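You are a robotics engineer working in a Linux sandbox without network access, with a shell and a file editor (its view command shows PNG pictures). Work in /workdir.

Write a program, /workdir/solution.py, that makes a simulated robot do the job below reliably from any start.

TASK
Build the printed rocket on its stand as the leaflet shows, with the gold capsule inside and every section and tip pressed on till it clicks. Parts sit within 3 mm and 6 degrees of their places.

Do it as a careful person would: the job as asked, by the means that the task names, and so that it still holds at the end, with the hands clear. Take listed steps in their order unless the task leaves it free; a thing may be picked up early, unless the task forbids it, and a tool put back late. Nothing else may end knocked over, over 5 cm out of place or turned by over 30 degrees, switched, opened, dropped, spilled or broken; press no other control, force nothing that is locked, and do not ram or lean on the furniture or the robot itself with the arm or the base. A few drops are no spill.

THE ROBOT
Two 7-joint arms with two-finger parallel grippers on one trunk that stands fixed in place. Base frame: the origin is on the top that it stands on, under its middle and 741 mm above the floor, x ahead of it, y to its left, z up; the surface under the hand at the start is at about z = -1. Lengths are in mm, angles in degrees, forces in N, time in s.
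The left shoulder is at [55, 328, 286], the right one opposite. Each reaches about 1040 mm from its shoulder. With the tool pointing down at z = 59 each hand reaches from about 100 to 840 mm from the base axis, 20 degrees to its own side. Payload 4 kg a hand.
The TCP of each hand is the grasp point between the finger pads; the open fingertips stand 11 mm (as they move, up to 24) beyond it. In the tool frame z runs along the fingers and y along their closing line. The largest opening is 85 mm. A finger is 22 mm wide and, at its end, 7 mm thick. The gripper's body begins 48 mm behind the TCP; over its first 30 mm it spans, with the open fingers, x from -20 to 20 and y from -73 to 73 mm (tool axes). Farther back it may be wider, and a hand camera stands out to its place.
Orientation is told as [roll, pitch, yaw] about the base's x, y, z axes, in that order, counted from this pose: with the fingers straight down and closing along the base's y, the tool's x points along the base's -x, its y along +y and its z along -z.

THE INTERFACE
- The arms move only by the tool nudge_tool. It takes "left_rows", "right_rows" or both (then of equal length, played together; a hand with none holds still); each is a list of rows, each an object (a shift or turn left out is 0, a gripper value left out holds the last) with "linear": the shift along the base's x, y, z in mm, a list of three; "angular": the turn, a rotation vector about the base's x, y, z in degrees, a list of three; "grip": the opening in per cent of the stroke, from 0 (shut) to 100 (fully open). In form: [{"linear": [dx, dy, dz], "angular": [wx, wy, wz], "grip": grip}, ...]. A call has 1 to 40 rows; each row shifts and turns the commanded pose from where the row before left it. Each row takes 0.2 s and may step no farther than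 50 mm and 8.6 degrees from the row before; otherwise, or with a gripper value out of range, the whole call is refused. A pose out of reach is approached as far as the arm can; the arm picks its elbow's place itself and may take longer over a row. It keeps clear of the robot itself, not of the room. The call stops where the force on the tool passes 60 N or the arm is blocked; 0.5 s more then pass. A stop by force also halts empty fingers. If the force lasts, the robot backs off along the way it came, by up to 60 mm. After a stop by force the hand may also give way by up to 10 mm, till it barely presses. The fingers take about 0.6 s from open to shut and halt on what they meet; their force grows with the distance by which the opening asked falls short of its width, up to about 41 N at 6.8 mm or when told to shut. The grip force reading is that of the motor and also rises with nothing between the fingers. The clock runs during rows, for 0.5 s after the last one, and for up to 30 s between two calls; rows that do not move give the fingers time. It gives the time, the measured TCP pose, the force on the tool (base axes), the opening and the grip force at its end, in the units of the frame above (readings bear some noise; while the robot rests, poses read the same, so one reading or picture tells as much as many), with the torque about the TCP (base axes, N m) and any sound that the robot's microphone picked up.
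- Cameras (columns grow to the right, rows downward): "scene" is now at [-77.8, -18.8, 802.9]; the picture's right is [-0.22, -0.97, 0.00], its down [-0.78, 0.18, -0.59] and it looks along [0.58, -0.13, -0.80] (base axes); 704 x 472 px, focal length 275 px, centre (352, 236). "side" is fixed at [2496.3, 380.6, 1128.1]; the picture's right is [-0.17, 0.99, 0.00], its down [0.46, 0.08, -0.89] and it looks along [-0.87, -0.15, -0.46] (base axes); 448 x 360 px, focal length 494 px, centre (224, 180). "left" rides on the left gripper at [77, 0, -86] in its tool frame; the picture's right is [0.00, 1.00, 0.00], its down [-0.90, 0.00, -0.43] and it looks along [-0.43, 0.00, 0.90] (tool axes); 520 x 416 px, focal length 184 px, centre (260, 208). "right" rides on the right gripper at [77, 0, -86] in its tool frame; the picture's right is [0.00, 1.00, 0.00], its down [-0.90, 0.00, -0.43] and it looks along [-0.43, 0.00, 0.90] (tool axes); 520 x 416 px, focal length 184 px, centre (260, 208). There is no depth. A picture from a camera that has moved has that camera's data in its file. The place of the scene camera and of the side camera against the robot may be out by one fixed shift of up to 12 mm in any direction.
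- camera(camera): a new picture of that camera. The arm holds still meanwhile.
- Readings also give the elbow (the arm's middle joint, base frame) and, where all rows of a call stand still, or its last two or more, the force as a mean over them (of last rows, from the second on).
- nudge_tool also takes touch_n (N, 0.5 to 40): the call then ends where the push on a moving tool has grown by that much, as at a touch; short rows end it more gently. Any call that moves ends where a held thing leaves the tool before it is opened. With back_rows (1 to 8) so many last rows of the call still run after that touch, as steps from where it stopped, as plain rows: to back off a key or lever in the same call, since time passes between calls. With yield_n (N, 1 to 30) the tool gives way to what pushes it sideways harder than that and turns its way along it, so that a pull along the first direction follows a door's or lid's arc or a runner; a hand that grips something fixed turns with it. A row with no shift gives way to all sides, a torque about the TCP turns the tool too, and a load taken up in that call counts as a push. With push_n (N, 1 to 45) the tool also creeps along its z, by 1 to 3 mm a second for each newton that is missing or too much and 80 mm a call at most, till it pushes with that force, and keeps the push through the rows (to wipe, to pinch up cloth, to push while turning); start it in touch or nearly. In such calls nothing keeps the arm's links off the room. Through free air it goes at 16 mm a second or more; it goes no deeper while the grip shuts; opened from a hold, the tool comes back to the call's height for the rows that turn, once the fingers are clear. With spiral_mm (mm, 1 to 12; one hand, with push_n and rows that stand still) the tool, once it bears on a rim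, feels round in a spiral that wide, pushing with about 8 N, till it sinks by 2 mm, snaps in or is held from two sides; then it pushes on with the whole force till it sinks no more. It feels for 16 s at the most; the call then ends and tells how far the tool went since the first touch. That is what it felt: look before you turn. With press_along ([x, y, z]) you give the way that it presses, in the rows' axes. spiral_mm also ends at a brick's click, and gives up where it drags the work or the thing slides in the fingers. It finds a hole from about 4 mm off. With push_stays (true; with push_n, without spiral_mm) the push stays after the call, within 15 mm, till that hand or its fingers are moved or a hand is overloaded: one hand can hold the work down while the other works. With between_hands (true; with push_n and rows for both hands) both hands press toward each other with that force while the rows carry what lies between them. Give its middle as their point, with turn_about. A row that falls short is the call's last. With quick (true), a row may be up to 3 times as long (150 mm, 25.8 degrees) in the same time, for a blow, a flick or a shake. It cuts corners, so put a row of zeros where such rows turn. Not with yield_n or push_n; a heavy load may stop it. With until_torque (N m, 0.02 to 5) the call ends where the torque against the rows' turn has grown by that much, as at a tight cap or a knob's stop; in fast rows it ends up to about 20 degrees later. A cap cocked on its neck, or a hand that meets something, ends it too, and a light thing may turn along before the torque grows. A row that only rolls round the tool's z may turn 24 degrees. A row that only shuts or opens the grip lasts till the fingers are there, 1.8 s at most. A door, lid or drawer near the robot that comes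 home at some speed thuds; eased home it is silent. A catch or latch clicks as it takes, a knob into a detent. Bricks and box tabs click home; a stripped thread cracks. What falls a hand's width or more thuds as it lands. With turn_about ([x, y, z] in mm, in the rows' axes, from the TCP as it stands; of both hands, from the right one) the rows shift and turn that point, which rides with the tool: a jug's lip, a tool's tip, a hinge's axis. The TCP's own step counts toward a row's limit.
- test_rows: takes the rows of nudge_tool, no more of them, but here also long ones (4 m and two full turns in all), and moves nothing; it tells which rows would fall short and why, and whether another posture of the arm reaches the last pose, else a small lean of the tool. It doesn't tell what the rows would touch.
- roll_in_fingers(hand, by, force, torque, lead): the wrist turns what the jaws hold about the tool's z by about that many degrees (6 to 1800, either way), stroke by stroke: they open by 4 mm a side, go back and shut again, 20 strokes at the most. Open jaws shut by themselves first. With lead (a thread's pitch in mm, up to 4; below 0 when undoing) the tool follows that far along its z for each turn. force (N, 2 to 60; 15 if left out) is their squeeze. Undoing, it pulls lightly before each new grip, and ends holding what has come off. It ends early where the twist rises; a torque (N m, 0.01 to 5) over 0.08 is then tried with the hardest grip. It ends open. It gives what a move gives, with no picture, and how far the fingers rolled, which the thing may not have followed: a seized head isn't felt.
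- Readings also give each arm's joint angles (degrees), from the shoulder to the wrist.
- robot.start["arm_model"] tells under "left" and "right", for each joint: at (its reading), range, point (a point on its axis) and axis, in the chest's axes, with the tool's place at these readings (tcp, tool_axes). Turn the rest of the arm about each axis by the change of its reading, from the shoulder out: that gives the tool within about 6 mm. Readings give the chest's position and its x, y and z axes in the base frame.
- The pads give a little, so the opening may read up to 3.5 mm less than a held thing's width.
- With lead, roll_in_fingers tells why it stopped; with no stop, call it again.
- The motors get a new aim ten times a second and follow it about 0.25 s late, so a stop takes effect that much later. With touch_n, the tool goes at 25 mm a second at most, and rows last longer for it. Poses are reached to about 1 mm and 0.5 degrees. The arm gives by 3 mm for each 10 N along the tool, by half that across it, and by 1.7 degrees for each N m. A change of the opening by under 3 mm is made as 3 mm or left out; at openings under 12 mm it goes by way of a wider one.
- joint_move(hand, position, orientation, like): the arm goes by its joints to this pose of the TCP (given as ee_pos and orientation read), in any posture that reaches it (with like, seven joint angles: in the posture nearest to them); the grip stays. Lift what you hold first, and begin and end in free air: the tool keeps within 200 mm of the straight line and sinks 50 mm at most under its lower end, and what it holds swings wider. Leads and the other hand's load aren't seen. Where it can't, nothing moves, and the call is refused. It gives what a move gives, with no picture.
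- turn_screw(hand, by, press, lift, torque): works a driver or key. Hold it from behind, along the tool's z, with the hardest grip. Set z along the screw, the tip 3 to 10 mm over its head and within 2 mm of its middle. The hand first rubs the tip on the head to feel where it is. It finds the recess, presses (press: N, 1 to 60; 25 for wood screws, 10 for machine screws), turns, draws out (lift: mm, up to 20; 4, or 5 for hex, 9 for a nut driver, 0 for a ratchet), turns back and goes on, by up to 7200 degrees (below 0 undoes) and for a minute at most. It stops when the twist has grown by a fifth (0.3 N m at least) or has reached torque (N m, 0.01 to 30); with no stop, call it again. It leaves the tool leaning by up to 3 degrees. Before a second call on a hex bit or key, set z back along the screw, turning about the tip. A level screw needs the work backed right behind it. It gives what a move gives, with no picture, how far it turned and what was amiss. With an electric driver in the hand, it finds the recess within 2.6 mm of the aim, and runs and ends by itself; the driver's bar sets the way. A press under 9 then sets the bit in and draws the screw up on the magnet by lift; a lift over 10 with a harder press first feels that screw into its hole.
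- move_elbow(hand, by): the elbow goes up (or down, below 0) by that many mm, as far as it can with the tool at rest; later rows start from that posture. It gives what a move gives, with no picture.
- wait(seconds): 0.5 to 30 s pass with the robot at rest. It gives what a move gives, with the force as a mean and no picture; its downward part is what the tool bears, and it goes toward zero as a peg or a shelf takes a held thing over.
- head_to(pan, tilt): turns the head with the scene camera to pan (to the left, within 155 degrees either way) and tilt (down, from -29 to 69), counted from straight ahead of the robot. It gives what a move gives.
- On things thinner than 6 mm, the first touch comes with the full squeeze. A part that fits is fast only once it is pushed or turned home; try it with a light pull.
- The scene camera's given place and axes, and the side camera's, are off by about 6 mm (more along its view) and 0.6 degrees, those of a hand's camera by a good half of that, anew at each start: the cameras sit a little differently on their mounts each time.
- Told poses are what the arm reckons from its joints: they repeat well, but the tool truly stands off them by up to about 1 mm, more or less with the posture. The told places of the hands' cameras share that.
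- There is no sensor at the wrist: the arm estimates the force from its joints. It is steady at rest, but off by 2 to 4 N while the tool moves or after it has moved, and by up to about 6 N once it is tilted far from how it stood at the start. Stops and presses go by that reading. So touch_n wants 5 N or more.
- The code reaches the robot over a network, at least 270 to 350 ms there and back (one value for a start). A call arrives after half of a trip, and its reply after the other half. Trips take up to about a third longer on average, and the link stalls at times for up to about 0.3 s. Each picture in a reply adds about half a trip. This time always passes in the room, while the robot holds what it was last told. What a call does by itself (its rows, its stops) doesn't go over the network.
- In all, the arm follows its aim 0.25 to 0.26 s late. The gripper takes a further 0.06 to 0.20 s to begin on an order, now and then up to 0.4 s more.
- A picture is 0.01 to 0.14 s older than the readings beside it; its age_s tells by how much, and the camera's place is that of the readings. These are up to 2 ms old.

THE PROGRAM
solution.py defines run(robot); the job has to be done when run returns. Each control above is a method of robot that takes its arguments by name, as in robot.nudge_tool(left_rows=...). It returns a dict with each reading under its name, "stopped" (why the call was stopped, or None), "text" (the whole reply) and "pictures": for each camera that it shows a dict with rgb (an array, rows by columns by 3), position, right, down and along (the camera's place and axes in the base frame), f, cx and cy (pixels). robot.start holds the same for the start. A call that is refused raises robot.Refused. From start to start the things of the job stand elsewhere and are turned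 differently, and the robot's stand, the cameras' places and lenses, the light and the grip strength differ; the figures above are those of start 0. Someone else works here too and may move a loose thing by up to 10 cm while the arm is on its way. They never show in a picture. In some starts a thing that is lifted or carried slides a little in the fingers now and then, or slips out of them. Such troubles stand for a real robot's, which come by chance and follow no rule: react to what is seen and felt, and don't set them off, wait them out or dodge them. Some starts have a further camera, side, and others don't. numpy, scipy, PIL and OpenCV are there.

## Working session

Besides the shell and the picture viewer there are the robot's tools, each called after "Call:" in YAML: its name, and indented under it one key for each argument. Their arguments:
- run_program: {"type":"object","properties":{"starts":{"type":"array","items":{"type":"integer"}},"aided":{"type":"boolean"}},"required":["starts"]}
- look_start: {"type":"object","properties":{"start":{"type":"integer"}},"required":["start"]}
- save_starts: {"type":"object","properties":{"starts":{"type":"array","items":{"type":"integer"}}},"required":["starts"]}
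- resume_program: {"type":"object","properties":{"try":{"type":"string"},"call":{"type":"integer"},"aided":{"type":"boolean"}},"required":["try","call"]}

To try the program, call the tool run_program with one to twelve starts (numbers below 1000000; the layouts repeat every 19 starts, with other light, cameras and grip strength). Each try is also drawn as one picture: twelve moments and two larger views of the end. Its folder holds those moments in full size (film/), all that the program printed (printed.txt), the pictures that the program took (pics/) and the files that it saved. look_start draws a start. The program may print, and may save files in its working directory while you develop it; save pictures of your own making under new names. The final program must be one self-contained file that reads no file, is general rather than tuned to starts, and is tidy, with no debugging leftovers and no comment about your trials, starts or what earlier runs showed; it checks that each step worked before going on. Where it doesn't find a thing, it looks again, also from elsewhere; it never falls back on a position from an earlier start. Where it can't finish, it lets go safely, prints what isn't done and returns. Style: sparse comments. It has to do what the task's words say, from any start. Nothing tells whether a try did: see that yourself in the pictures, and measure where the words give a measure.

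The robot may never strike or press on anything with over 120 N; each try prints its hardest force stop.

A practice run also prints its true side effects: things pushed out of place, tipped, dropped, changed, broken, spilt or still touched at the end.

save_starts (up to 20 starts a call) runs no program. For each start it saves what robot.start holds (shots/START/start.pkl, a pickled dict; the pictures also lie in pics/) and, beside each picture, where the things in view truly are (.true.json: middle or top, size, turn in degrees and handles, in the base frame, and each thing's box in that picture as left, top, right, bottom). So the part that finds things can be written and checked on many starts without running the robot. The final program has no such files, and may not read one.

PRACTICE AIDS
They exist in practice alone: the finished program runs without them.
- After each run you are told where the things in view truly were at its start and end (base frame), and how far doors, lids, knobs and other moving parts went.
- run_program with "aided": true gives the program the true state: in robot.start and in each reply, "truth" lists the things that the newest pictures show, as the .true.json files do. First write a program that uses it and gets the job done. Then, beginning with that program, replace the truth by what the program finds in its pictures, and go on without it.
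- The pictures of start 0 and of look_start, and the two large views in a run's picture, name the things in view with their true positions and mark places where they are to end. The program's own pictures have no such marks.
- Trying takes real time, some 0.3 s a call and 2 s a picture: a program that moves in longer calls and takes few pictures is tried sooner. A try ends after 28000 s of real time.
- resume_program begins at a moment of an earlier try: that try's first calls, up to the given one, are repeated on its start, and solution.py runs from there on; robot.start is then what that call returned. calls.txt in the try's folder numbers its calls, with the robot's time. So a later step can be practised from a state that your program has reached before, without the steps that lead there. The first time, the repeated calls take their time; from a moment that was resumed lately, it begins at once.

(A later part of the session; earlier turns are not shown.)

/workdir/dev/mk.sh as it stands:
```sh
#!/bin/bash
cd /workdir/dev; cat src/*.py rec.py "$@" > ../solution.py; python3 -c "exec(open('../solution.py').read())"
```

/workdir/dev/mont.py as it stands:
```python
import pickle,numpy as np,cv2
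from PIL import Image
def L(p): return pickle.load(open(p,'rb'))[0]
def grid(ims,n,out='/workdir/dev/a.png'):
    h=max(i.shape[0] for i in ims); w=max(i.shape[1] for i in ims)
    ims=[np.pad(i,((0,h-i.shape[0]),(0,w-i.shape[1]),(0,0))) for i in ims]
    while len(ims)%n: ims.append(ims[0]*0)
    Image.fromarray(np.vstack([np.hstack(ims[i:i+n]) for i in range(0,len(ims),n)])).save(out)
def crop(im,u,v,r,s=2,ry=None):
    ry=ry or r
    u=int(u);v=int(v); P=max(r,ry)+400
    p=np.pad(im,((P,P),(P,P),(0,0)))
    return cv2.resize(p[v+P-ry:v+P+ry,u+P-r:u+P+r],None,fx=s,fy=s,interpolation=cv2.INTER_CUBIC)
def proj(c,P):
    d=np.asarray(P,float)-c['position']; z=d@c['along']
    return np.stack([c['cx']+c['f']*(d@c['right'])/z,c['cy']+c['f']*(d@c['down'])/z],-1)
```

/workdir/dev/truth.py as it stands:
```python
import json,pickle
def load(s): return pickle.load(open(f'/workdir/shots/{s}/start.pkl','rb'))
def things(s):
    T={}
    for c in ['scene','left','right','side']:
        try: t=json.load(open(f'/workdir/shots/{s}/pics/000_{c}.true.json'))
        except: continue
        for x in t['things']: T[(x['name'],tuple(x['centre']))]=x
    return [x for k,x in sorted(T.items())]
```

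```bash
cd /workdir/dev && sed -n 330,640p src/j_job.py; cat tr.py rec.py
```

```text
        scene.refresh(view)
        body = Body(held.kind, T)
        if self.space().above(scene.points(body, held.shape.corners), 2) < -2:
            raise Failed("the place to set it down is taken")
        rig.line(self.hand, shifted(T, 12 * Z) @ inv(held.T), 20)
        rig.lower(self.hand, shifted(T, -3 * Z) @ inv(held.T))
        rig.unload(self.hand)
        self.lost_at, body.sure = body.p, True
        scene.loose.append(body)
        self.release()

    def stage(self, body, seats, planner):
        """Moves a part that cannot be seated from where it lies to a place or a side from which it can."""
        kind, fallback = body.kind, None
        rests = sorted((R for R in RESTS[kind] if R[2, 2] > -0.9), key=lambda R: -R[2, 2])
        for leeway, spot, R in itertools.product((0, 1), self.free_spots(planner, 3), rests):
            poses = self.lying_at(kind, R, spot)
            plan = planner.transfer(body, [b.T for b in poses], False, 200, leeway)
            if plan:
                fallback = fallback or (plan, [b.T for b in poses])
                targets = [b.T for b in poses if planner.transfer(b, seats, True, 200)]
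                plan = planner.transfer(body, targets, False, 100 * leeway, leeway)
                if plan:
                    break
        else:
            if not fallback:
                return self.drag(body, planner)
            plan, targets = fallback
        if self.pick(body, plan, planner.space):
            self.set_down(targets, planner)

    def hover(self, points, opening, planner, way=np.zeros(3)):
        """Takes the fingertips over one of the points, with room to move on by way; gives the tool's pose on it."""
        axes = [tool_axes(yaw, lean) for yaw, lean in lattice(range(0, 360, 15), (0, 8, -8, 16, -16, 24, -24, 40))]
        tools = [pose(p - R[:, 2] * fingertip(opening), R) for p in points for R in axes]
        options = [(3 * slant(T[:3, :3]), T) for T in tools
                   if not way.any() or all(planner.fits(shifted(T, k * way), opening) for k in (0, 0.5, 1))]
        plans = {h: planner.best(h, options, opening) for h in HANDS}
        hand = min(HANDS, key=lambda h: plans[h][0] + planner.handicaps[h])
        _, tool, q = plans[hand]
        if q is not None:
            self.use(hand)
            self.rig.grip(hand, opening)
            self.travel(q, planner.space)
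        return tool

    def drag(self, body, planner):
        """Draws a part that the fingers cannot get round toward open room, with their tips on its top."""
        rig, scene, space, middle = self.rig, self.scene, planner.space, self.scene.middle(body)
        corners, ways = scene.points(body, body.shape.corners), disc(0, 0, 36)
        crowding = [np.mean([space.height(corners + k * way, 3) > corners[:, 2].min() + 1 for k in (0.3, 0.6, 1)])
                    - 0.2 * unit(way) @ unit(middle - scene.built[0].p) + 0.1 * rig.random.random() for way in ways]
        tops = middle + np.vstack([0 * Z, disc(0, 0, 7)[::4]])
        tops[:, 2] = Space(scene.floor, scene.solids([body]), self.outline, scene.wall_side()).height(tops, 0)
        for way in ways[np.argsort(crowding)[:5]]:
            tool = self.hover(tops[tops[:, 2] > middle[2]], 0, planner, way)
            if tool is not None:
                rig.line(self.hand, shifted(tool, 12 * Z), 15)
                rig.lower(self.hand, shifted(tool, -9 * Z), 1, 5)
                rig.line(self.hand, shifted(rig.tool(self.hand), way - 2 * Z), 3, touch_n=15)
                body.sure = False
                return self.release()
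        raise Failed(f"the {body.kind} is out of reach")

    # ------------------------------------------------------------ assembling

    def seat_pose(self, base, seat):
        return base.T @ pose(seat[:3, 3] * self.scene.scale, seat[:3, :3])

    def open_seats(self, kind):
        built, joint = self.scene.built, JOINTS[kind]
        return [(base, seat) for base in built if base.kind == joint.base for seat in joint.seats
                if all(norm(b.p - self.seat_pose(base, seat)[:3, 3]) > 8 for b in built if b.kind == kind)]

    def sight_rocket(self, view, part):
        """Ties the rocket as built so far to the view; gives a copy of one part with its play fitted too."""
        scene, own = self.scene, part.moved(part.T)
        scene.fit([(view, b) for b in scene.built], {tuple(scene.built): [1.5, 1.5, 0, 0, 0, 1.5]},
                  scene.bodies() + scene.held, drift=(0.7, 0.7, 0.4))
        self.match = np.average([b.score for b in scene.built], weights=[b.seen for b in scene.built])
        if self.match < 0.35:
            self.located = False
            raise Failed("the rocket is not where it was")
        own.T, others = part.T, [b for b in scene.bodies() + scene.held if b is not part]
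        scene.fit([(view, own)], {own: [0.4, 0.4, 0, 0, 0, 2 * (part.kind in ("tail", "fin"))]}, others, (3, 2, 1.5))
        return own

    def insert(self, seats, planner):
        """Lines the held part up over its seat and lowers it in; gives its base and its pose on that."""
        rig, scene, hand, held = self.rig, self.scene, self.hand, self.scene.held[0]
        T, view = self.carry([self.seat_pose(*s) for s in seats], planner)
        base, seat = min(seats, key=lambda s: norm(self.seat_pose(*s)[:3, 3] - T[:3, 3]))
        on_base, joint, as_planned = inv(base.T) @ T, JOINTS[held.kind], held.axis
        depth, seen = joint.depth * scene.scale, self.sight_rocket(view, base)

        def aim(height, offset=0.0):
            return shifted(seen.T @ on_base @ inv(held.T), height * Z + offset - view.drift)

        def check_grasp(view):
            if self.check_held(view) and angle_between(held.axis, as_planned) > 7:
                raise Failed(f"the {held.kind} has turned in the fingers")

        over = max([depth] + [scene.points(b, b.shape.high)[2] - T[2, 3] for b in scene.built if b.kind == "capsule"]) + 4
        rig.line(hand, aim(over + 2), 15)
        for i, offset in enumerate(PROBES @ T[:3, :3].T):
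            for _ in range(3):
                view = self.look()
                check_grasp(view)
                seen = self.sight_rocket(view, base)
                miss = norm(aim(over)[:2, 3] - rig.tool(hand)[:2, 3])
                rig.line(hand, aim(over, offset), 5, settle=3)
                if miss < 3:
                    break
            rig.snapped, unloaded, sunk = False, rig.force(hand), 0
            if rig.lower(hand, aim(depth - 4, offset)) > 1.8 and (joint.tight or joint.clicks and i % 3 == 2):
                sunk = rig.push(hand, 12 + i, unloaded, 1.8)
            if rig.tool(hand)[2, 3] < aim(depth - 2.2)[2, 3] or joint.tight and sunk > 0.7:
                break
            rig.line(hand, aim(over), 5)
        else:
            raise Failed(f"the {held.kind} does not go in")
        if joint.tight:
            self.check_held(self.look())
        elif not rig.snapped and (rig.lower(hand, aim(-2.5, offset), 2.5) > 4 or joint.clicks):
            rig.push(hand, 20 if joint.clicks else 12, unloaded)
        rig.unload(hand)
        return base, on_base

    def verify(self, body, base):
        """Looks whether a part that was let go is on its seat, and how high; if not, it counts as lost."""
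        scene, view, best = self.scene, self.look(), body.moved(body.T)
        self.sight_rocket(view, base)
        for height in np.arange(0, JOINTS[body.kind].depth + 2, 3):
            fitted = body.moved(shifted(body.T, height * Z))
            if height < 7 or best.score < 0.6:
                scene.fit([(view, fitted)], {fitted: [0.5, 0.5, 2, 0, 0, 2]}, [b for b in scene.bodies() if b is not body], (3, 2, 1.5))
            best = fitted if fitted.score > best.score + 0.02 else best
        self.fitted = best.p - body.p, best.score
        if best.score < 0.35 or norm((best.p - body.p)[:2]) > 3.5:
            raise Failed(f"the {body.kind} is not on its seat")
        return best.p[2] - body.p[2]

    def press(self, body, height, force):
        """Presses a part that stands that high over its seat home, from above."""
        rig, scene = self.rig, self.scene
        opening, top = {"nose": 16, "tip": 8}.get(body.kind, 0), body.shape.high * Z + 14 * X * (body.kind == "fin")
        if opening:
            top = np.interp(opening / 2 / scene.scale, *body.shape.lathes[0][1][::-1].T) * Z
        tool = self.hover([scene.points(body, top) + height * Z], opening, self.planner(body))
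        if tool is None:
            raise Failed(f"the {body.kind} cannot be reached from above")
        view, hand = self.look(), self.hand
        tool = shifted(tool, -body.p)
        tool = shifted(tool, self.sight_rocket(view, body).p - view.drift)
        rig.line(hand, shifted(tool, 9 * Z), 10, settle=3)
        unloaded = rig.force(hand)
        if any(rig.lower(hand, shifted(tool, -beyond * Z)) > 1 for beyond in (5, 9 + max(height, 0))):
            rig.push(hand, force, unloaded)
        self.release(20)

    def drive_home(self, body, height):
        if JOINTS[body.kind].clicks:
            for force in (44, 52):
                if not self.rig.snapped:
                    self.press(body, height, force)
            self.unclicked += [body.kind] * (not self.rig.snapped)
        elif height > 4:
            self.press(body, height, 12)

    def found_seated(self, body, seats):
        """The pose on a seat of a lost part that has come to rest over it, or None."""
        for T in seats:
            offset = inv(T) @ body.T
            if offset[2, 2] > 0.985 and norm(offset[:2, 3]) < 3 and -3 < offset[2, 3] < JOINTS[body.kind].depth + 2:
                return T @ turned(Z, heading(offset[:3, 0]) * (body.kind == "tail"))
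        return None

    def add(self, kind):
        """One attempt at the next part of that kind; tells whether it is on."""
        scene = self.scene
        if kind in scene.missing():
            self.search(kind)
        for body in [b for b in scene.loose if b.kind == kind and not b.sure]:
            self.inspect(kind, scene.middle(body), body)
        parts, seats = [b for b in scene.loose if b.kind == kind], self.open_seats(kind)
        if not parts:
            raise Failed(f"the {kind} was not found")
        targets = [self.seat_pose(*s) for s in seats]
        for body in [b for b in parts if norm((scene.middle(b) - scene.built[0].p)[:2]) < 95] or parts:
            planner, T = self.planner(body), self.found_seated(body, targets)
            plan = planner.transfer(body, targets, True)
            if plan or T is not None:
                break
        else:
            self.stage(body, targets, planner)
            return False
        if T is not None:
            scene.loose.remove(body)
            return self.secure(Body(kind, T), None, body.p[2] - T[2, 3])
        self.rig.snapped = False
        if not self.pick(body, plan, planner.space):
            return False
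        base, on_base = self.insert(seats, planner)
        return self.secure(Body(kind, base.T @ on_base), base)

    def secure(self, body, base, height=None):
        """Lets go of a part on its seat and sees to it that it is home; if that fails, it counts as lost."""
        self.scene.built.append(body)
        try:
            self.release()
            self.drive_home(body, self.verify(body, base) if height is None else height)
        except Failed:
            self.scene.built.remove(body)
            self.lost_at = body.p
            raise
        self.lost_at = None
        return True

    def recover(self, attempt):
        """Sets down whatever the hand still holds, and raises the hand."""
        rig, scene = self.rig, self.scene
        if scene.held and not rig.holding:
            scene.held, self.lost_at = [], rig.tool(self.hand)[:3, 3]
            rig.robot.wait(seconds=2)
        if not scene.held:
            return self.release()
        planner, held = self.planner(), scene.held[0]
        rig.unload(self.hand)
        self.rise(planner.space)
        rests, lift = (RESTS[held.kind], 0) if attempt < 2 else ([(rig.tool(self.hand) @ held.T)[:3, :3]], 3 * (attempt - 2))
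        self.set_down([b.T for spot in self.free_spots(planner, 2 + attempt) for R in rests
                       for b in self.lying_at(held.kind, R, spot, lift)], planner)

    def persist(self, name, step, attempts):
        """Tries a step till it gives True, freeing the hand after each failure."""
        for _ in range(attempts):
            try:
                if not self.located:
                    self.find_rocket() if self.calibrated else self.survey()
                    self.located = True
                if step():
                    return True
            except (Failed, self.rig.robot.Refused) as failure:
                print(f"{name}: {failure}")
                if not self.free_hand():
                    break
        return False

    def free_hand(self):
        for attempt in range(6):
            try:
                self.recover(attempt)
                return True
            except (Failed, self.rig.robot.Refused) as failure:
                print(f"letting go: {failure}")
        return False

    def review(self):
        """Looks the finished rocket over from several sides and names what is amiss."""
        scene = self.scene
        views = self.look_round(scene.built[0].p + 90 * Z)
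        for body in scene.built:
            fitted = body.moved(body.T)
            scene.fit([(v, fitted) for v in views], {fitted: [2, 2, 2, 2, 2, 2 * has_heading(body)]},
                      [b for b in scene.bodies() if b is not body])
            shift, turn = norm(fitted.p - body.p), norm(to_rotvec((fitted.T @ inv(body.T))[:3, :3]))
            self.reviewed(body.kind, fitted.p - body.p, "%.1f seen %.0f score %.2f" % (turn, fitted.seen, fitted.score))
            if fitted.seen > 40 and (shift > 3 or turn > 6 or fitted.score < 0.25):
                print(f"Not sure: the {body.kind} seems {shift:.1f} mm and {turn:.0f} degrees off its place.")
        return True

    def reviewed(self, *a):
        pass

    def park(self):
        self.travel(self.rig.parked[self.hand], self.space())
        return True

    def build(self):
        self.get_clear()
        todo = list(ORDER)
        while todo and self.persist(todo[0], lambda: self.add(todo[0]), 14):
            todo.pop(0)
        if not todo:
            self.persist("last look", self.review, 2)
        if self.located and not self.scene.held:
            self.persist("parking", self.park, 2)
        if todo:
            print("Not done, still to be put on:", ", ".join(todo))
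        if self.unclicked:
            print("Not done, pressed on without a click:", ", ".join(self.unclicked))
        if not todo and not self.unclicked:
            print("The rocket is built.")


def run(robot):
    try:
        Job(robot).build()
    except (Failed, robot.Refused) as failure:
        print(f"Not done, the rocket could not be begun: {failure}")

# ---- dev tracing
import traceback
_TF=[None,None]
def tr(*a):
    R=_TF[1];s=f'[{R.n if R else 0}] '+' '.join(str(x) for x in a)
    if _TF[0]: _TF[0].write(s+'\n');_TF[0].flush()
def _wrap(cls,name,before=None,after=None):
    f=getattr(cls,name)
    def g(s,*a,**k):
        t=time.process_time()
        if before: tr(name,before(s,*a,**k))
        r=f(s,*a,**k)
        if after: tr(' '+name,'->',after(s,r,*a,**k),*(['cpu %.0f'%(time.process_time()-t)] if time.process_time()-t>3 else []))
        return r
    setattr(cls,name,g)
def _b(b): return f'{b.kind} {b.p} yaw {heading(b.T[:3,0]):.1f} tilt {angle_between(b.axis,Z):.1f} q{b.quality:.2f}'
def _st(s,h): return f"at {s.tool(h)[:3,3]} F {s.force(h)} op {s.opening(h):.1f} t {s.last['clock']:.0f} {s.last.get('heard') or ''} {str(s.last['stopped'] or '')[:50]}"
_PEND=[]
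def _dump():
    while _PEND:
        n,J,v=_PEND.pop();S=J.scene
        t=_TF[1].truth;t=t['things'] if isinstance(t,dict) else t
        for b in S.held if t else ():
            m=apply(v.tool,S.middle(b))+v.drift;x=min(t,key=lambda x:norm(m-x['centre']));a=angle_between(v.tool[:3,:3]@b.axis,Z)
            if 1.5<norm(m-x['centre'])<25 or abs(a-x['tilt'])>1.6: tr('TRUTH held err',m-x['centre'],'tilt %.0f/%d'%(a,x['tilt']),x['name'])
        with open('states.pkl','ab') as f: pickle.dump((n,dict(S.mounts),S.scale,S.floor,{g:[(b.kind,b.T,b.hand) for b in getattr(S,g)] for g in('loose','held','built')},[b.T for b in S.leaflet],[b.T for b in S.racks],v.hand,v.tool,v.drift,v.opening),f)
def install():
    _wrap(Job,'add',lambda s,k:'=========== '+k)
    _wrap(Job,'survey',None,lambda s,r:'\n   '.join([f'scale {s.scene.scale:.3f} floor {s.scene.floor:.1f}']+[_b(b) for b in s.scene.built+s.scene.loose]))
    _wrap(Job,'pick',lambda s,b,p,sp:f'{_b(b)} {p.hand} cost {p.cost:.0f} lean {angle_between(p.source[:3,2],-Z):.0f}/{angle_between(p.target[:3,2],-Z):.0f} w {p.width:.1f}',lambda s,r,*a:f'{r} '+_st(s.rig,s.hand))
    _wrap(Job,'check_held',None,lambda s,r,v:f'{r} {s.scene.held[0].p} ax {s.scene.held[0].axis*57.3} score {s.scene.held[0].score:.2f}/{s.firm:.2f}')
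    _wrap(Job,'sight_rocket',None,lambda s,r,v,*a:f'{s.match:.2f} drift {v.drift} stand {s.scene.built[0].p[:2]} {heading(s.scene.built[0].T[:3,0]):.1f} own {(r.p-a[0].p)[:2]} {to_rotvec(r.T[:3,:3]@a[0].T[:3,:3].T)[2]:.1f}')
    _wrap(Job,'verify',None,lambda s,r,b,*a:'%s %.2f'%s.fitted)
    for n in ('press','stage','recover','search','set_down','calibrate','drag','find_rocket'): _wrap(Job,n,lambda s,*a,**k:'')
    _wrap(Scene,'confirm',None,lambda s,r,b,*a:f'{r} '+_b(b))
    _wrap(Rig,'lower',None,lambda s,r,h,T,*a,**k:f'short {r:.1f} off {(s.tool(h)-T)[:2,3]} '+_st(s,h))
    _wrap(Rig,'push',None,lambda s,r,h,f,*a,**k:f'{f} sunk {r:.1f} '+_st(s,h))
    _wrap(Job,'inspect',None,lambda s,r,k,*a:f'{r} '+' | '.join(_b(b) for b in s.scene.loose if b.kind==k))
    Job.reviewed=lambda s,*a:tr('  REVIEW',*a)
    look=Job.look
    def l2(s):
        _dump();v=look(s);_PEND.append((_TF[1].n,s,v));return v
    Job.look=l2
    note=Rig.note
    def n2(s,h,reply,aim):
        _dump()
        if reply.get('heard'): tr('HEARD',reply['heard'],reply[h+'_contact_force'])
        return note(s,h,reply,aim)
    Rig.note=n2
_print=print
def print(*a,**k):
    tr('PRINT',*a)
    if str(a[0]).startswith(('Not ','The ')): _print(*a)
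_run=run
_done=[]
def run(robot,**k):
    if not _done: install();_done.append(1)
    _TF[0]=open('trace.txt','w');_TF[1]=R=Rec(robot,**k)
    try: _run(R)
    except EndOfLog as e: tr('END',e)
    except BaseException:
        tr(traceback.format_exc());_print(traceback.format_exc().split('\n')[-2])
    _dump();tr('cpu %.0f'%time.process_time())

# ---- dev recorder
import pickle, os, time
np.set_printoptions(precision=1,suppress=True,linewidth=170)
def _pack(r):
    r=dict(r)
    if 'pictures' in r: r['pictures']={k:{**p,'rgb':cv2.imencode('.png',p['rgb'])[1]} for k,p in r['pictures'].items() if k in HANDS or 'arm_model' in r or len(r['pictures'])==1}
    return r
def _unpack(r):
    r=dict(r)
    if 'pictures' in r: r['pictures']={k:{**p,'rgb':cv2.imdecode(p['rgb'],1)} for k,p in r['pictures'].items()}
    return r
def read_log(path):
    out=[]
    with open(path,'rb') as f:
        while True:
            try: out.append(pickle.load(f))
            except EOFError: return out
class EndOfLog(BaseException): pass
class Rec:
    class Refused(Exception): pass
    def __init__(s,robot,log=None,upto=None,save='log.pkl'):
        s.robot=robot;s.old=read_log(log) if log else [];s.f=open(save,'wb') if save else None;s.n=0;s.truth=None
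        if upto is not None:
            k=[i for i,e in enumerate(s.old) if e[3]==upto][0];s.old=s.old[:k+1]
        e=s.old.pop(0) if s.old else ('start',{},_pack(robot.start),0)
        s.start=_unpack(e[2]);s.put(e)
    def put(s,e):
        if s.f: pickle.dump(e,s.f);s.f.flush()
    def __getattr__(s,name):
        def call(**k):
            if s.old:
                e=s.old.pop(0)
                if e[0]!=name: raise EndOfLog(f'diverged at {e[3]}: {name} vs {e[0]}')
            elif s.robot is None: raise EndOfLog('end')
            else:
                try: e=(name,k,_pack(getattr(s.robot,name)(**k)),s.n+1)
                except s.robot.Refused as x: e=(name,k,str(x),s.n)
            s.n=e[3];s.put(e)
            if name=='camera': s.truth=e[2].get('truth')
            if isinstance(e[2],str): print(f'  [{s.n}] refused {name}: {e[2]}');raise s.Refused(e[2])
            return _unpack(e[2])
        return call
```

```bash
cd /workdir/dev && ./mk.sh tr.py && cp -r src src_022 && ls /workdir /workdir/*/ | head -80
```

```text
/workdir:
dev
pics
runs
shots
solution.py
start0

/workdir/dev/:
a.png
an1.py
an2.py
col.pkl
dbg.py
e1.py
e2.py
e3.py
e4.py
e5.py
e6.py
e7.py
e8.py
ed.py
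env.py
fake.py
geo.py
k0.py
kin0.py
lg.py
lib0.py
log.pkl
m0.png
m1.png
m15.py
m2.png
mk.sh
mont.py
montage.py
o1.txt
o2.txt
ov.py
pr.sh
pv.py
rec.py
src
src_021
src_022
t.py
t2.py
t3.py
t4.py
tmp
tr.py
truth.py
two.sh
vz.py
x0.py
x1.py

/workdir/pics/:

/workdir/runs/:
002_start15
003_start15
004_start15
005_start15
006_start15
007_start15
008_start15
010_start0
010_start1
010_start2
010_start3
010_start4
010_start5
010_start6
010_start7
010_start8
010_start9
011_start0
```

Call:
run_program:
  starts: [0,2,4,6]
  aided: true

```text
start 0: the program ran to its end; ended at 838 s after 410 calls; force stops 0; side effects: none; picture: runs/022_start0/film.png
truly, at the start (base frame, mm): rocket stand middle [695.0, 85.0, 19.0], turned 10.0 degrees; tail section middle [522.0, -209.0, 30.0], turned -65.0 degrees; fin middle [230.0, -78.0, 27.0], turned -16.0 degrees; fin middle [240.0, -41.0, 27.0], turned -16.0 degrees; fin middle [251.0, -4.0, 27.0], turned -16.0 degrees; fin middle [261.0, 34.0, 27.0], turned -16.0 degrees; capsule middle [674.0, -162.0, 12.0], turned 90.0 degrees; booster middle [626.0, -226.0, 36.0], turned 107.0 degrees; booster middle [781.0, -78.0, 36.0], turned 169.0 degrees; collar middle [351.0, 100.0, 10.0], turned -167.0 degrees; tank section middle [599.0, -101.0, 23.0], turned 53.0 degrees; band middle [849.0, 145.0, 10.0], turned 7.0 degrees; cabin section middle [947.0, 133.0, 17.0], turned -56.0 degrees; nose cone middle [530.0, 30.0, 21.0], turned 5.0 degrees; booster tip middle [477.0, -127.0, 9.0], turned 41.0 degrees; booster tip middle [379.0, -140.0, 9.0], turned -89.0 degrees
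truly, at the end (base frame, mm): rocket stand middle [695.0, 85.0, 19.0], turned 10.0 degrees; tail section middle [695.0, 85.0, 54.0], turned -170.0 degrees; fin middle [656.0, 78.0, 52.0], turned -170.0 degrees; fin middle [702.0, 46.0, 52.0], turned -80.0 degrees; fin middle [689.0, 124.0, 52.0], turned 100.0 degrees; fin middle [734.0, 92.0, 52.0], turned 10.0 degrees; capsule middle [674.0, -162.0, 12.0], turned 90.0 degrees; booster middle [671.0, 51.0, 60.0], turned -77.0 degrees; booster middle [719.0, 119.0, 60.0], turned -155.0 degrees; collar middle [695.0, 85.0, 88.0], turned 173.0 degrees; tank section middle [599.0, -101.0, 23.0], turned 53.0 degrees; band middle [849.0, 145.0, 10.0], turned 7.0 degrees; cabin section middle [947.0, 133.0, 17.0], turned -56.0 degrees; nose cone middle [530.0, 30.0, 21.0], turned 5.0 degrees; booster tip middle [741.0, 326.0, 9.0], turned -88.0 degrees; booster tip middle [671.0, 51.0, 104.0], turned -150.0 degrees
Not done, still to be put on: tip, tank, band, cabin, capsule, nose

start 2: the program ran to its end; ended at 1080 s after 559 calls; force stops 0; side effects: none; picture: runs/022_start2/film.png
truly, at the start (base frame, mm): rocket stand middle [546.0, -171.0, 10.0], turned 66.0 degrees; tail section middle [374.0, -207.0, 20.0], turned -174.0 degrees; fin middle [297.0, -125.0, 17.0], turned 23.0 degrees; fin middle [282.0, -88.0, 17.0], turned 23.0 degrees; fin middle [266.0, -51.0, 17.0], turned 23.0 degrees; fin middle [250.0, -15.0, 17.0], turned 23.0 degrees; capsule middle [700.0, -136.0, 3.0], turned 74.0 degrees; booster middle [930.0, -69.0, 25.0], turned -161.0 degrees; booster middle [853.0, -12.0, 25.0], turned 83.0 degrees; collar middle [700.0, -9.0, 2.0], turned 100.0 degrees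; tank section middle [796.0, -44.0, 13.0], turned 122.0 degrees; band middle [398.0, 42.0, 2.0], turned 13.0 degrees; cabin section middle [607.0, -37.0, 8.0], turned -125.0 degrees; nose cone middle [861.0, -196.0, 11.0], turned 37.0 degrees; booster tip middle [508.0, -37.0, 1.0], turned 171.0 degrees; booster tip middle [254.0, 159.0, 1.0], turned 131.0 degrees
truly, at the end (base frame, mm): rocket stand middle [546.0, -171.0, 10.0], turned 66.0 degrees; tail section middle [547.0, -171.0, 41.0], turned 157.0 degrees; fin middle [579.0, -185.0, 40.0], turned -23.0 degrees; fin middle [533.0, -204.0, 40.0], turned -113.0 degrees; fin middle [561.0, -138.0, 40.0], turned 67.0 degrees; fin middle [514.0, -156.0, 40.0], turned 157.0 degrees; capsule middle [546.0, -170.0, 159.0], turned 110.0 degrees; booster middle [560.0, -205.0, 46.0], turned -81.0 degrees; booster middle [533.0, -136.0, 46.0], turned 164.0 degrees; collar middle [547.0, -171.0, 72.0], turned 92.0 degrees; tank section middle [547.0, -171.0, 96.0], turned 69.0 degrees; band middle [547.0, -171.0, 120.0], turned -40.0 degrees; cabin section middle [547.0, -171.0, 139.0], turned -108.0 degrees; nose cone middle [547.0, -171.0, 175.0], turned -7.0 degrees; booster tip middle [533.0, -136.0, 86.0], turned 123.0 degrees; booster tip middle [560.0, -205.0, 86.0], turned -59.0 degrees
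The rocket is built.

start 4: the program ran to its end; ended at 1688 s after 835 calls; force stops 0; side effects: none; picture: runs/022_start4/film.png
truly, at the start (base frame, mm): rocket stand middle [613.0, 149.0, 19.0], turned 3.0 degrees; tail section middle [454.0, -46.0, 30.0], turned -54.0 degrees; fin middle [304.0, -131.0, 26.0], turned 13.0 degrees; fin middle [296.0, -94.0, 26.0], turned 13.0 degrees; fin middle [287.0, -57.0, 26.0], turned 13.0 degrees; fin middle [279.0, -20.0, 26.0], turned 13.0 degrees; capsule middle [577.0, -74.0, 12.0], turned -33.0 degrees; booster middle [808.0, 295.0, 36.0], turned -105.0 degrees; booster middle [728.0, 69.0, 36.0], turned -90.0 degrees; collar middle [403.0, 176.0, 10.0], turned 176.0 degrees; tank section middle [488.0, 194.0, 23.0], turned -74.0 degrees; band middle [792.0, 73.0, 10.0], turned -29.0 degrees; cabin section middle [726.0, -35.0, 17.0], turned -119.0 degrees; nose cone middle [746.0, 141.0, 21.0], turned -85.0 degrees; booster tip middle [460.0, -112.0, 9.0], turned 61.0 degrees; booster tip middle [458.0, 58.0, 9.0], turned -110.0 degrees
truly, at the end (base frame, mm): rocket stand middle [614.0, 149.0, 19.0], turned 3.0 degrees; tail section middle [614.0, 149.0, 53.0], turned 3.0 degrees; fin middle [616.0, 111.0, 51.0], turned -87.0 degrees; fin middle [575.0, 147.0, 51.0], turned -177.0 degrees; fin middle [612.0, 188.0, 51.0], turned 93.0 degrees; fin middle [653.0, 151.0, 51.0], turned 3.0 degrees; booster middle [641.0, 179.0, 59.0], turned -122.0 degrees; booster middle [587.0, 119.0, 59.0], turned -28.0 degrees; collar middle [614.0, 149.0, 86.0], turned 163.0 degrees; tank section middle [614.0, 149.0, 112.0], turned -131.0 degrees; band middle [614.0, 149.0, 138.0],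 turned 33.0 degrees; cabin section middle [614.0, 149.0, 159.0], turned -72.0 degrees; nose cone middle [614.0, 149.0, 198.0], turned -178.0 degrees; booster tip middle [726.0, 221.0, 14.0], turned -67.0 degrees; booster tip middle [587.0, 119.0, 102.0], turned 180.0 degrees; leaflet middle [533.0, 374.0, 133.0], turned -2.0 degrees
Not done, pressed on without a click: tip

start 6: the program ran to its end; ended at 1145 s after 577 calls; force stops 0; side effects: none; picture: runs/022_start6/film.png
truly, at the start (base frame, mm): rocket stand middle [568.0, -46.0, 16.0], turned -123.0 degrees; tail section middle [239.0, 112.0, 26.0], turned -14.0 degrees; fin middle [258.0, -84.0, 23.0], turned 2.0 degrees; fin middle [257.0, -47.0, 23.0], turned 2.0 degrees; fin middle [256.0, -10.0, 23.0], turned 2.0 degrees; fin middle [254.0, 27.0, 23.0], turned 2.0 degrees; capsule middle [705.0, -133.0, 9.0], turned -14.0 degrees; booster middle [503.0, -201.0, 31.0], turned -154.0 degrees; booster middle [826.0, -87.0, 31.0], turned -62.0 degrees; collar middle [408.0, -86.0, 7.0], turned -164.0 degrees; tank section middle [426.0, -172.0, 19.0], turned -144.0 degrees; band middle [892.0, -132.0, 7.0], turned 61.0 degrees; cabin section middle [707.0, -212.0, 14.0], turned -166.0 degrees; nose cone middle [704.0, 7.0, 17.0], turned 83.0 degrees; booster tip middle [581.0, 65.0, 6.0], turned -108.0 degrees; booster tip middle [448.0, 57.0, 6.0], turned 162.0 degrees
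truly, at the end (base frame, mm): rocket stand middle [568.0, -45.0, 16.0], turned -123.0 degrees; tail section middle [568.0, -45.0, 48.0], turned -33.0 degrees; fin middle [537.0, -25.0, 46.0], turned 147.0 degrees; fin middle [598.0, -66.0, 46.0], turned -38.0 degrees; fin middle [587.0, -14.0, 46.0], turned 58.0 degrees; fin middle [548.0, -76.0, 46.0], turned -123.0 degrees; booster middle [560.0, -7.0, 53.0], turned -97.0 degrees; booster middle [577.0, -83.0, 53.0], turned 25.0 degrees; collar middle [568.0, -45.0, 79.0], turned 163.0 degrees; tank section middle [568.0, -45.0, 104.0], turned -101.0 degrees; band middle [568.0, -45.0, 129.0], turned 59.0 degrees; cabin section middle [568.0, -45.0, 148.0], turned -154.0 degrees; nose cone middle [626.0, -40.0, 27.0], turned -34.0 degrees; booster tip middle [577.0, -83.0, 94.0], turned -135.0 degrees; booster tip middle [560.0, -7.0, 94.0], turned 137.0 degrees; leaflet middle [559.0, 259.0, 124.0], turned 10.0 degrees
Not done, pressed on without a click: nose
```

```bash
cd /workdir/runs && grep -n "====" 022_start0/trace.txt | head -40; awk '/=========== tip/{f=1} f' 022_start0/trace.txt | grep -v sight_rocket | cut -c1-200 | head -120
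```

```text
19:[28] add =========== tail
34:[49] add =========== fin
49:[71] add =========== fin
67:[95] add =========== fin
83:[129] add =========== fin
98:[151] add =========== collar
115:[176] add =========== booster
125:[188] add =========== booster
137:[209] add =========== booster
158:[246] add =========== booster
174:[267] add =========== tip
195:[311] add =========== tip
207:[327] add =========== tip
226:[371] add =========== tip
234:[394] add =========== tip
239:[395] add =========== tip
244:[396] add =========== tip
249:[397] add =========== tip
254:[398] add =========== tip
259:[399] add =========== tip
264:[400] add =========== tip
269:[401] add =========== tip
274:[402] add =========== tip
279:[403] add =========== tip
284:[404] add =========== tip
[267] add =========== tip
[267] pick tip [ 384.9 -127.8   15.4] yaw 65.3 tilt 114.0 q0.76 right cost 193 lean 61/55 w 23.7
[273]  confirm -> True tip [ 384.6 -128.    15.4] yaw 65.0 tilt 114.0 q0.81
[275]  confirm -> True tip [ 385.  -128.    15.4] yaw 64.9 tilt 114.0 q0.84
[276]  lower -> short 0.5 off [0.8 0.1] at [ 380.9 -151.4   28.3] F [ 2.7 -1.4  2.2] op 41.2 t 550  
[278]  check_held -> False [-0.  -0.1 26.8] ax [-46.8  -0.  -33. ] score 0.76/0.76
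[279]  pick -> True at [ 380.2 -151.5  117.2] F [ 2.2 -1.3  0.9] op 23.6 t 554  
[283]  check_held -> False [-0.  -0.1 26.8] ax [-46.8  -0.  -33. ] score 0.86/0.86
[285]  check_held -> False [-0.  -0.1 26.8] ax [-46.8   0.  -33.1] score 0.88/0.88
[287]  lower -> short 2.7 off [0.6 0.3] at [652.1  40.9 111.5] F [ 0.1 -0.1  6.5] op 23.6 t 572  
[291]  push -> 12 sunk 1.2 at [651.5  40.4 110.3] F [0.  1.1 3.4] op 23.6 t 578  
[292]  check_held -> False [ 0.  -0.  26.8] ax [-46.9   0.  -32.9] score 0.65/0.65
[295]  verify -> [ 0.1 -0.   6.2] 0.76
[295] press 
[302]  lower -> short 2.2 off [0.3 0.2] at [669.2  48.8 143.6] F [2.  2.1 6. ] op 8.8 t 600  
[307] HEARD snap [2.4, 1.8, 25.8]
[308]  push -> 44 sunk 2.1 at [669.4  48.9 141.5] F [1.7 0.9 5.1] op 0.8 t 610  
[311] add =========== tip
[311] stage 
[311] pick tip [ 464.4 -129.8   15.5] yaw -166.9 tilt 114.0 q0.82 right cost 11 lean 1/1 w 23.7
[314]  confirm -> True tip [ 464.8 -130.5   15.5] yaw -165.0 tilt 114.0 q0.91
[316]  confirm -> True tip [ 465.2 -130.6   15.4] yaw -164.7 tilt 114.0 q0.81
[317]  lower -> short 0.3 off [ 0.  -0.2] at [ 471.3 -129.1   28.4] F [1.5 0.2 3.1] op 36.0 t 625  
[319]  check_held -> False [-6.6 -0.  12.7] ax [51.9 -0.  24.3] score 0.74/0.74
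[320]  pick -> True at [ 471.2 -129.3  117. ] F [ 1.1 -0.3  1.1] op 23.2 t 629  
[320] set_down 
[322]  check_held -> False [-6.6 -0.1 12.7] ax [51.9 -0.  24.3] score 0.85/0.85
[324] PRINT tip: it slipped out of the fingers
[324] recover 
[327] add =========== tip
[327] search 
[340]  inspect -> True tip [ 440.9 -159.2   15.4] yaw 132.6 tilt 114.0 q0.84
[340] pick tip [ 440.9 -159.2   15.4] yaw 132.6 tilt 114.0 q0.84 right cost 165 lean 59/55 w 23.7
[348]  confirm -> True tip [ 440.7 -158.9   15.4] yaw 132.2 tilt 114.0 q0.82
[350]  confirm -> True tip [ 440.6 -158.7   15.4] yaw 132.4 tilt 114.0 q0.83
[351]  lower -> short -0.4 off [ 0.  -0.3] at [ 458.7 -178.8   22.8] F [ 3.1 -0.8  2.8] op 36.0 t 706  
[353]  check_held -> False [ 7.   0.1 26.8] ax [-47.    0.  -32.8] score 0.76/0.76
[354]  pick -> True at [ 459.3 -178.8  111.3] F [ 2.9 -0.9  0.1] op 23.2 t 710  
[358]  check_held -> False [ 6.9 -0.1 26.8] ax [-47.   -0.  -32.7] score 0.93/0.93
[360]  check_held -> False [ 7.1 -0.1 26.8] ax [-46.9  -0.1 -32.9] score 0.76/0.76
[362]  lower -> short 3.1 off [0.2 0.7] at [705.6 107.3 117.7] F [ 1.9 -0.3  7.1] op 23.2 t 726  
[366]  push -> 12 sunk 1.6 at [705.6 106.7 116.1] F [1.3 0.2 5.6] op 23.2 t 732  
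[367]  check_held -> False [ 7.1 -0.1 26.8] ax [-46.9  -0.  -32.9] score 0.86/0.86
[370] PRINT tip: the tip is not on its seat
[370] recover 
[371] add =========== tip
[371] search 
[382]  inspect -> False tip [746.4 336.6  15.5] yaw 67.0 tilt 114.0 q0.95
[393]  inspect -> True tip [746.7 337.9  15.5] yaw 66.7 tilt 114.0 q0.86
[393] stage 
[393] drag 
[393] PRINT tip: the tip is out of reach
[393] recover 
[394] add =========== tip
[394] stage 
[394] drag 
[394] PRINT tip: the tip is out of reach
[394] recover 
[395] add =========== tip
[395] stage 
[395] drag 
[395] PRINT tip: the tip is out of reach
[395] recover 
[396] add =========== tip
[396] stage 
[396] drag 
[396] PRINT tip: the tip is out of reach
[396] recover 
[397] add =========== tip
[397] stage 
[397] drag 
[397] PRINT tip: the tip is out of reach
[397] recover 
[398] add =========== tip
[398] stage 
[398] drag 
[398] PRINT tip: the tip is out of reach
[398] recover 
[399] add =========== tip
[399] stage 
[399] drag 
[399] PRINT tip: the tip is out of reach
[399] recover 
[400] add =========== tip
[400] stage 
[400] drag 
[400] PRINT tip: the tip is out of reach
[400] recover 
[401] add =========== tip
[401] stage 
[401] drag 
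[401] PRINT tip: the tip is out of reach
[401] recover 
[402] add =========== tip
[402] stage 
[402] drag 
[402] PRINT tip: the tip is out of reach
[402] recover 
[403] add =========== tip
[403] stage 
[403] drag 
[403] PRINT tip: the tip is out of reach
[403] recover 
[404] add =========== tip
[404] stage 
[404] drag 
[404] PRINT tip: the tip is out of reach
[404] recover 
[408] PRINT Not done, still to be put on: tip, tank, band, cabin, capsule, nose
[408] cpu 80
```

```bash
cd /workdir/dev && python3 lg.py 022_start0 358 371 260; cat lg.py pv.py ov.py env.py; python3 pv.py 022_start0 360 367 370
```

```text
358 camera
359 r 2r [ -0.7   0.1 -25.8] g  -> [705.3, 107.0, 124.1] F [1.5, 0.3, 2.3] op 23.2  
360 camera
361 r 4r [ 0.4 -0.2 -1.9] g  -> [705.2, 107.2, 122.7] F [2.22, 0.73, 2.71] op 23.2  
362 r 5r [ 0.  0. -8.] g touch_n=6 -> [705.6, 107.3, 117.7] F [1.9, -0.3, 7.1] op 23.2  
363 r 4r [-0.1 -0.7 -1.1] g  -> [705.6, 107.3, 117.5] F [1.66, -0.36, 7.62] op 23.2  
364 r 5r [-0.6 -1.  -4.4] g  -> [705.7, 106.5, 116.4] F [0.82, -0.46, 10.93] op 23.2  
365 r 4r [-0.8 -0.2 -2.5] g  -> [705.8, 106.6, 116.1] F [0.85, -0.58, 12.98] op 23.2  
366 r 3r [1.9 1.9 9.5] g  -> [705.6, 106.7, 116.1] F [1.3, 0.2, 5.6] op 23.2  
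367 camera
368 r 1r [0 0 0] g36.705882352941174  -> [706.1, 106.5, 116.1] F [1.67, 0.76, 3.58] op 30.8  
369 r 4r [ 0.   0.  39.3] g  -> [705.8, 106.4, 155.5] F [1.8, 1.2, 0.1] op 30.8  
370 camera
371 r 1r [0 0 0] g45.64705882352941  -> [705.9, 106.5, 155.0] F [1.77, 1.14, 0.31] op 38.8  
# lg.py RUN a b : calls a..b
import sys,glob,pickle,numpy as np
np.set_printoptions(precision=1,suppress=True)
run=glob.glob(f'/workdir/runs/{sys.argv[1]}*')[0];a,b=map(int,sys.argv[2:4])
with open(run+'/log.pkl','rb') as f:
    while True:
        try: e=pickle.load(f)
        except EOFError: break
        if e[3]>b: break
        if e[3]<a: continue
        k=dict(e[1]);h=k.pop('camera',None) or k.pop('hand',None) or ('left' if 'left_rows' in k else 'right');rows=k.pop(h+'_rows',None);r=e[2]
        d=f"{len(rows)}r {np.sum([x.get('linear',(0,0,0)) for x in rows],0)} g{rows[0].get('grip','')} "+' '.join(f'{x}={np.round(y,2)}' for x,y in k.items()) if rows else e[0]+(' '+str(np.array(k['like']).round()) if 'like' in k else '')
        if isinstance(r,str): print(e[3],d,r);continue
        if e[0]=='camera': print(e[3],'camera');continue
        print(e[3],h[0],d,'->',r[h+'_ee_pos'],'F',r.get(h+'_mean force',r[h+'_contact_force']),'op',r[h+'_opening'],r.get('heard') or '',(r['stopped'] or '').replace('stopped in ','').replace('the force on the tool','F')[:int(sys.argv[4]) if len(sys.argv)>4 else 140])
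# pv.py RUN n1 n2 ... [u v r zoom] : montage of camera calls
import sys,glob,pickle,cv2,numpy as np
from mont import grid,crop
run=glob.glob(f'/workdir/runs/{sys.argv[1]}*')[0];a=sys.argv[2:];c=None
if '-' in a: i=a.index('-');c=[float(x) for x in a[i+1:]];a=a[:i]
want=[int(x) for x in a];ims={}
with open(run+'/log.pkl','rb') as f:
    while len(ims)<len(want):
        try: e=pickle.load(f)
        except EOFError: break
        if e[3] in want:
            P=e[2].get('pictures',{});h=e[1].get('camera') or e[1].get('hand') or ('left' if 'left_rows' in e[1] else 'right')
            if h in P:
                im=cv2.imdecode(P[h]['rgb'],1)
                if c: im=crop(im,c[0],c[1],int(c[2]),c[3]).copy()
                cv2.putText(im,str(e[3]),(3,14),0,.5,(0,255,255),1);ims[e[3]]=im
            else: print(e[3],e[0],'no picture')
ims=list(ims.values());grid(ims,max(1,min(len(ims),1300//ims[0].shape[1])))
# ov.py RUN n1 n2 ... [- u v r zoom] : overlays
exec(open('/workdir/dev/env.py').read())
import sys
def state(run,n):
    run=glob.glob(f'/workdir/runs/{run}*')[0]
    st=[e for e in read_log(run+'/states.pkl') if e[0]==n][-1]
    with open(run+'/log.pkl','rb') as f:
        e0=e=pickle.load(f)
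        while e[3]!=n: e=pickle.load(f)
    _,mounts,scale,floor,G,leaf,racks,hand,tool,drift,op=st
    rig=Rig(Stub(_unpack(e0[2])));S=Scene(mounts,[a.shoulder for a in rig.arms.values()]);S.scale,S.floor=scale,floor
    for g in G: setattr(S,g,[Body(*b) for b in G[g]])
    S.leaflet=[Body(LEAFLET,T) for T in leaf];S.racks=[Body(RACK,T) for T in racks]
    v=View(hand,_unpack(e[2])['pictures'][hand],tool,op);v.drift=drift;v.held=S.held
    return S,v
def overlay(S,v,c,bodies=None,label=''):
    z=c[3];im=crop(v.rgb,c[0],c[1],int(c[2]),z,int(c[4]) if len(c)>4 else None).copy();o=np.array([int(c[0])-c[2],int(c[1])-(c[4] if len(c)>4 else c[2])])
    for b in S.loose+S.built+S.held if bodies is None else bodies:
        e=S.visible_edges(v,b,[*S.bodies(),*v.held,Body(gripper(v.opening),np.eye(4),v.hand)])
        for p in v.pixels(apply(S.to_camera(v,b),e[0])): cv2.circle(im,np.int32((p-o+.5)*z),1 if z>3 else 0,(0,255,0) if b.hand else (0,255,255),-1)
    cv2.putText(im,label,(3,14),0,.5,(0,255,255),1);return im
if __name__=='__main__':
    a=sys.argv[2:];c=[260,208,260,1.2,208]
    if '-' in a: i=a.index('-');c=[float(x) for x in a[i+1:]];a=a[:i]
    ims=[overlay(*state(sys.argv[1],int(n)),c,label=n) for n in a];grid(ims,max(1,min(len(ims),1300//ims[0].shape[1])))
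import glob
for _f in sorted(glob.glob('/workdir/dev/src/*.py'))+['/workdir/dev/rec.py']: exec(compile(open(_f).read(),_f,'exec'))
from mont import grid,crop
from truth import load,things
NAME={'rocket stand':'stand','tail section':'tail','booster tip':'tip','tank section':'tank','cabin section':'cabin','nose cone':'nose'}
def true_bodies(n,flip=180):
    T=things(n%19);st=[t for t in T if t['name']=='rocket stand'][0];s=st['size'][0]/124;z0=st['foot_top_z'][0];B=[]
    for t in T:
        k=NAME.get(t['name'],t['name']);R=rot(Z,t['yaw']+(flip if t['tilt']>45 else 0))@rot(Y,t['tilt'])
        B.append(Body(k,pose(np.array(t['centre'])-R@SHAPES[k].middle*s,R)))
    return B,s,z0
def show(b): return f'{b.kind} {b.p} yaw {heading(b.T[:3,0]):.1f} tilt {angle_between(b.axis,Z):.1f} score {b.score:.2f}'
class Stub:
    def __init__(s,start): s.start=start
def log_views(path):
    L=read_log(path);rig=Rig(Stub(_unpack(L[0][2])));V=[rig.view(h,rig.last['pictures'][h]) for h in HANDS]
    for e in L[1:]:
        if isinstance(e[2],str): continue
        if e[0]=='camera': V.append(rig.view(e[1]['camera'],_unpack(e[2])['pictures'][e[1]['camera']]));V[-1].n=e[3]
        else: rig.last=e[2]
    return rig,V
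PAL={'wood':(190,170,140),'white':(255,255,255),'dark':(60,60,90),'red':(255,0,0),'gold':(150,110,0),'orange':(255,120,0),'yellow':(255,255,0),'green':(0,200,0),'blue':(0,0,255)}
def classes(v):
    im=np.zeros_like(v.rgb)
    for k,c in PAL.items(): im[v.colours[k]]=c
    return im
def patch(S,v,centre,bodies=(),r=24,z=5,others=None,img=None):
    uv=S.project(v,centre)
    if (uv<0).any() or (uv>v.size).any(): return None
    im=crop(v.rgb if img is None else img,uv[0],uv[1],r,z).copy();o=np.array([int(uv[0])-r,int(uv[1])-r])
    for b in bodies:
        e=S.visible_edges(v,b,[*(S.bodies() if others is None else others),*v.held,Body(gripper(v.opening),np.eye(4),v.hand)])
        for p in v.pixels(apply(S.to_camera(v,b),e[0])): cv2.circle(im,np.int32((p-o+.5)*z),1 if z>4 else 0,(0,255,255),-1)
    return im
def compare(S,found,B,s):
    out=[]
    for b in found:
        t=min((t for t in B if t.kind==b.kind),key=lambda t:norm(apply(t.T,t.shape.middle*s)-S.middle(b)));d=norm(apply(t.T,t.shape.middle*s)-S.middle(b))
        a=abs(angle_between(b.axis,Z)-angle_between(t.axis,Z));per={'stand':180,'tail':90,'fin':360}.get(b.kind)
        if per: a=max(a,abs(wrap(heading(b.T[:3,0])-heading(t.T[:3,0]),per)))
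        b.bad=d>4 or a>8;t.hit=getattr(t,'hit',0) or d<15
        out.append('%s %.2f'%(b.kind[:3],b.quality)+(' !!%.0fmm/%.0f'%(d,a) if b.bad else ''))
    return ' '.join(out)+' MISSING '*any(not getattr(t,'hit',0) for t in B)+' '.join(t.kind for t in B if not getattr(t,'hit',0))
def states(run,want=None):
    run=glob.glob(f'/workdir/runs/{run}*')[0];ST={e[0]:e for e in read_log(run+'/states.pkl')}
    with open(run+'/log.pkl','rb') as f:
        e0=pickle.load(f);rig=Rig(Stub(_unpack(e0[2])));S0=Scene({},[a.shoulder for a in rig.arms.values()])
        while True:
            try: e=pickle.load(f)
            except EOFError: return
            if e[3] not in ST or (want and not want(ST[e[3]])): continue
            n,mounts,scale,floor,G,leaf,racks,hand,tool,drift,op=ST[e[3]]
            S=__import__('copy').copy(S0);S.mounts,S.scale,S.floor=mounts,scale,floor
            for g in G: setattr(S,g,[Body(*b) for b in G[g]])
            S.leaflet=[Body(LEAFLET,T) for T in leaf];S.racks=[Body(RACK,T) for T in racks]
            v=View(hand,_unpack(e[2])['pictures'][hand],tool,op);v.drift=drift;v.held=S.held;v.truth=e[2].get('truth');yield n,S,v
```

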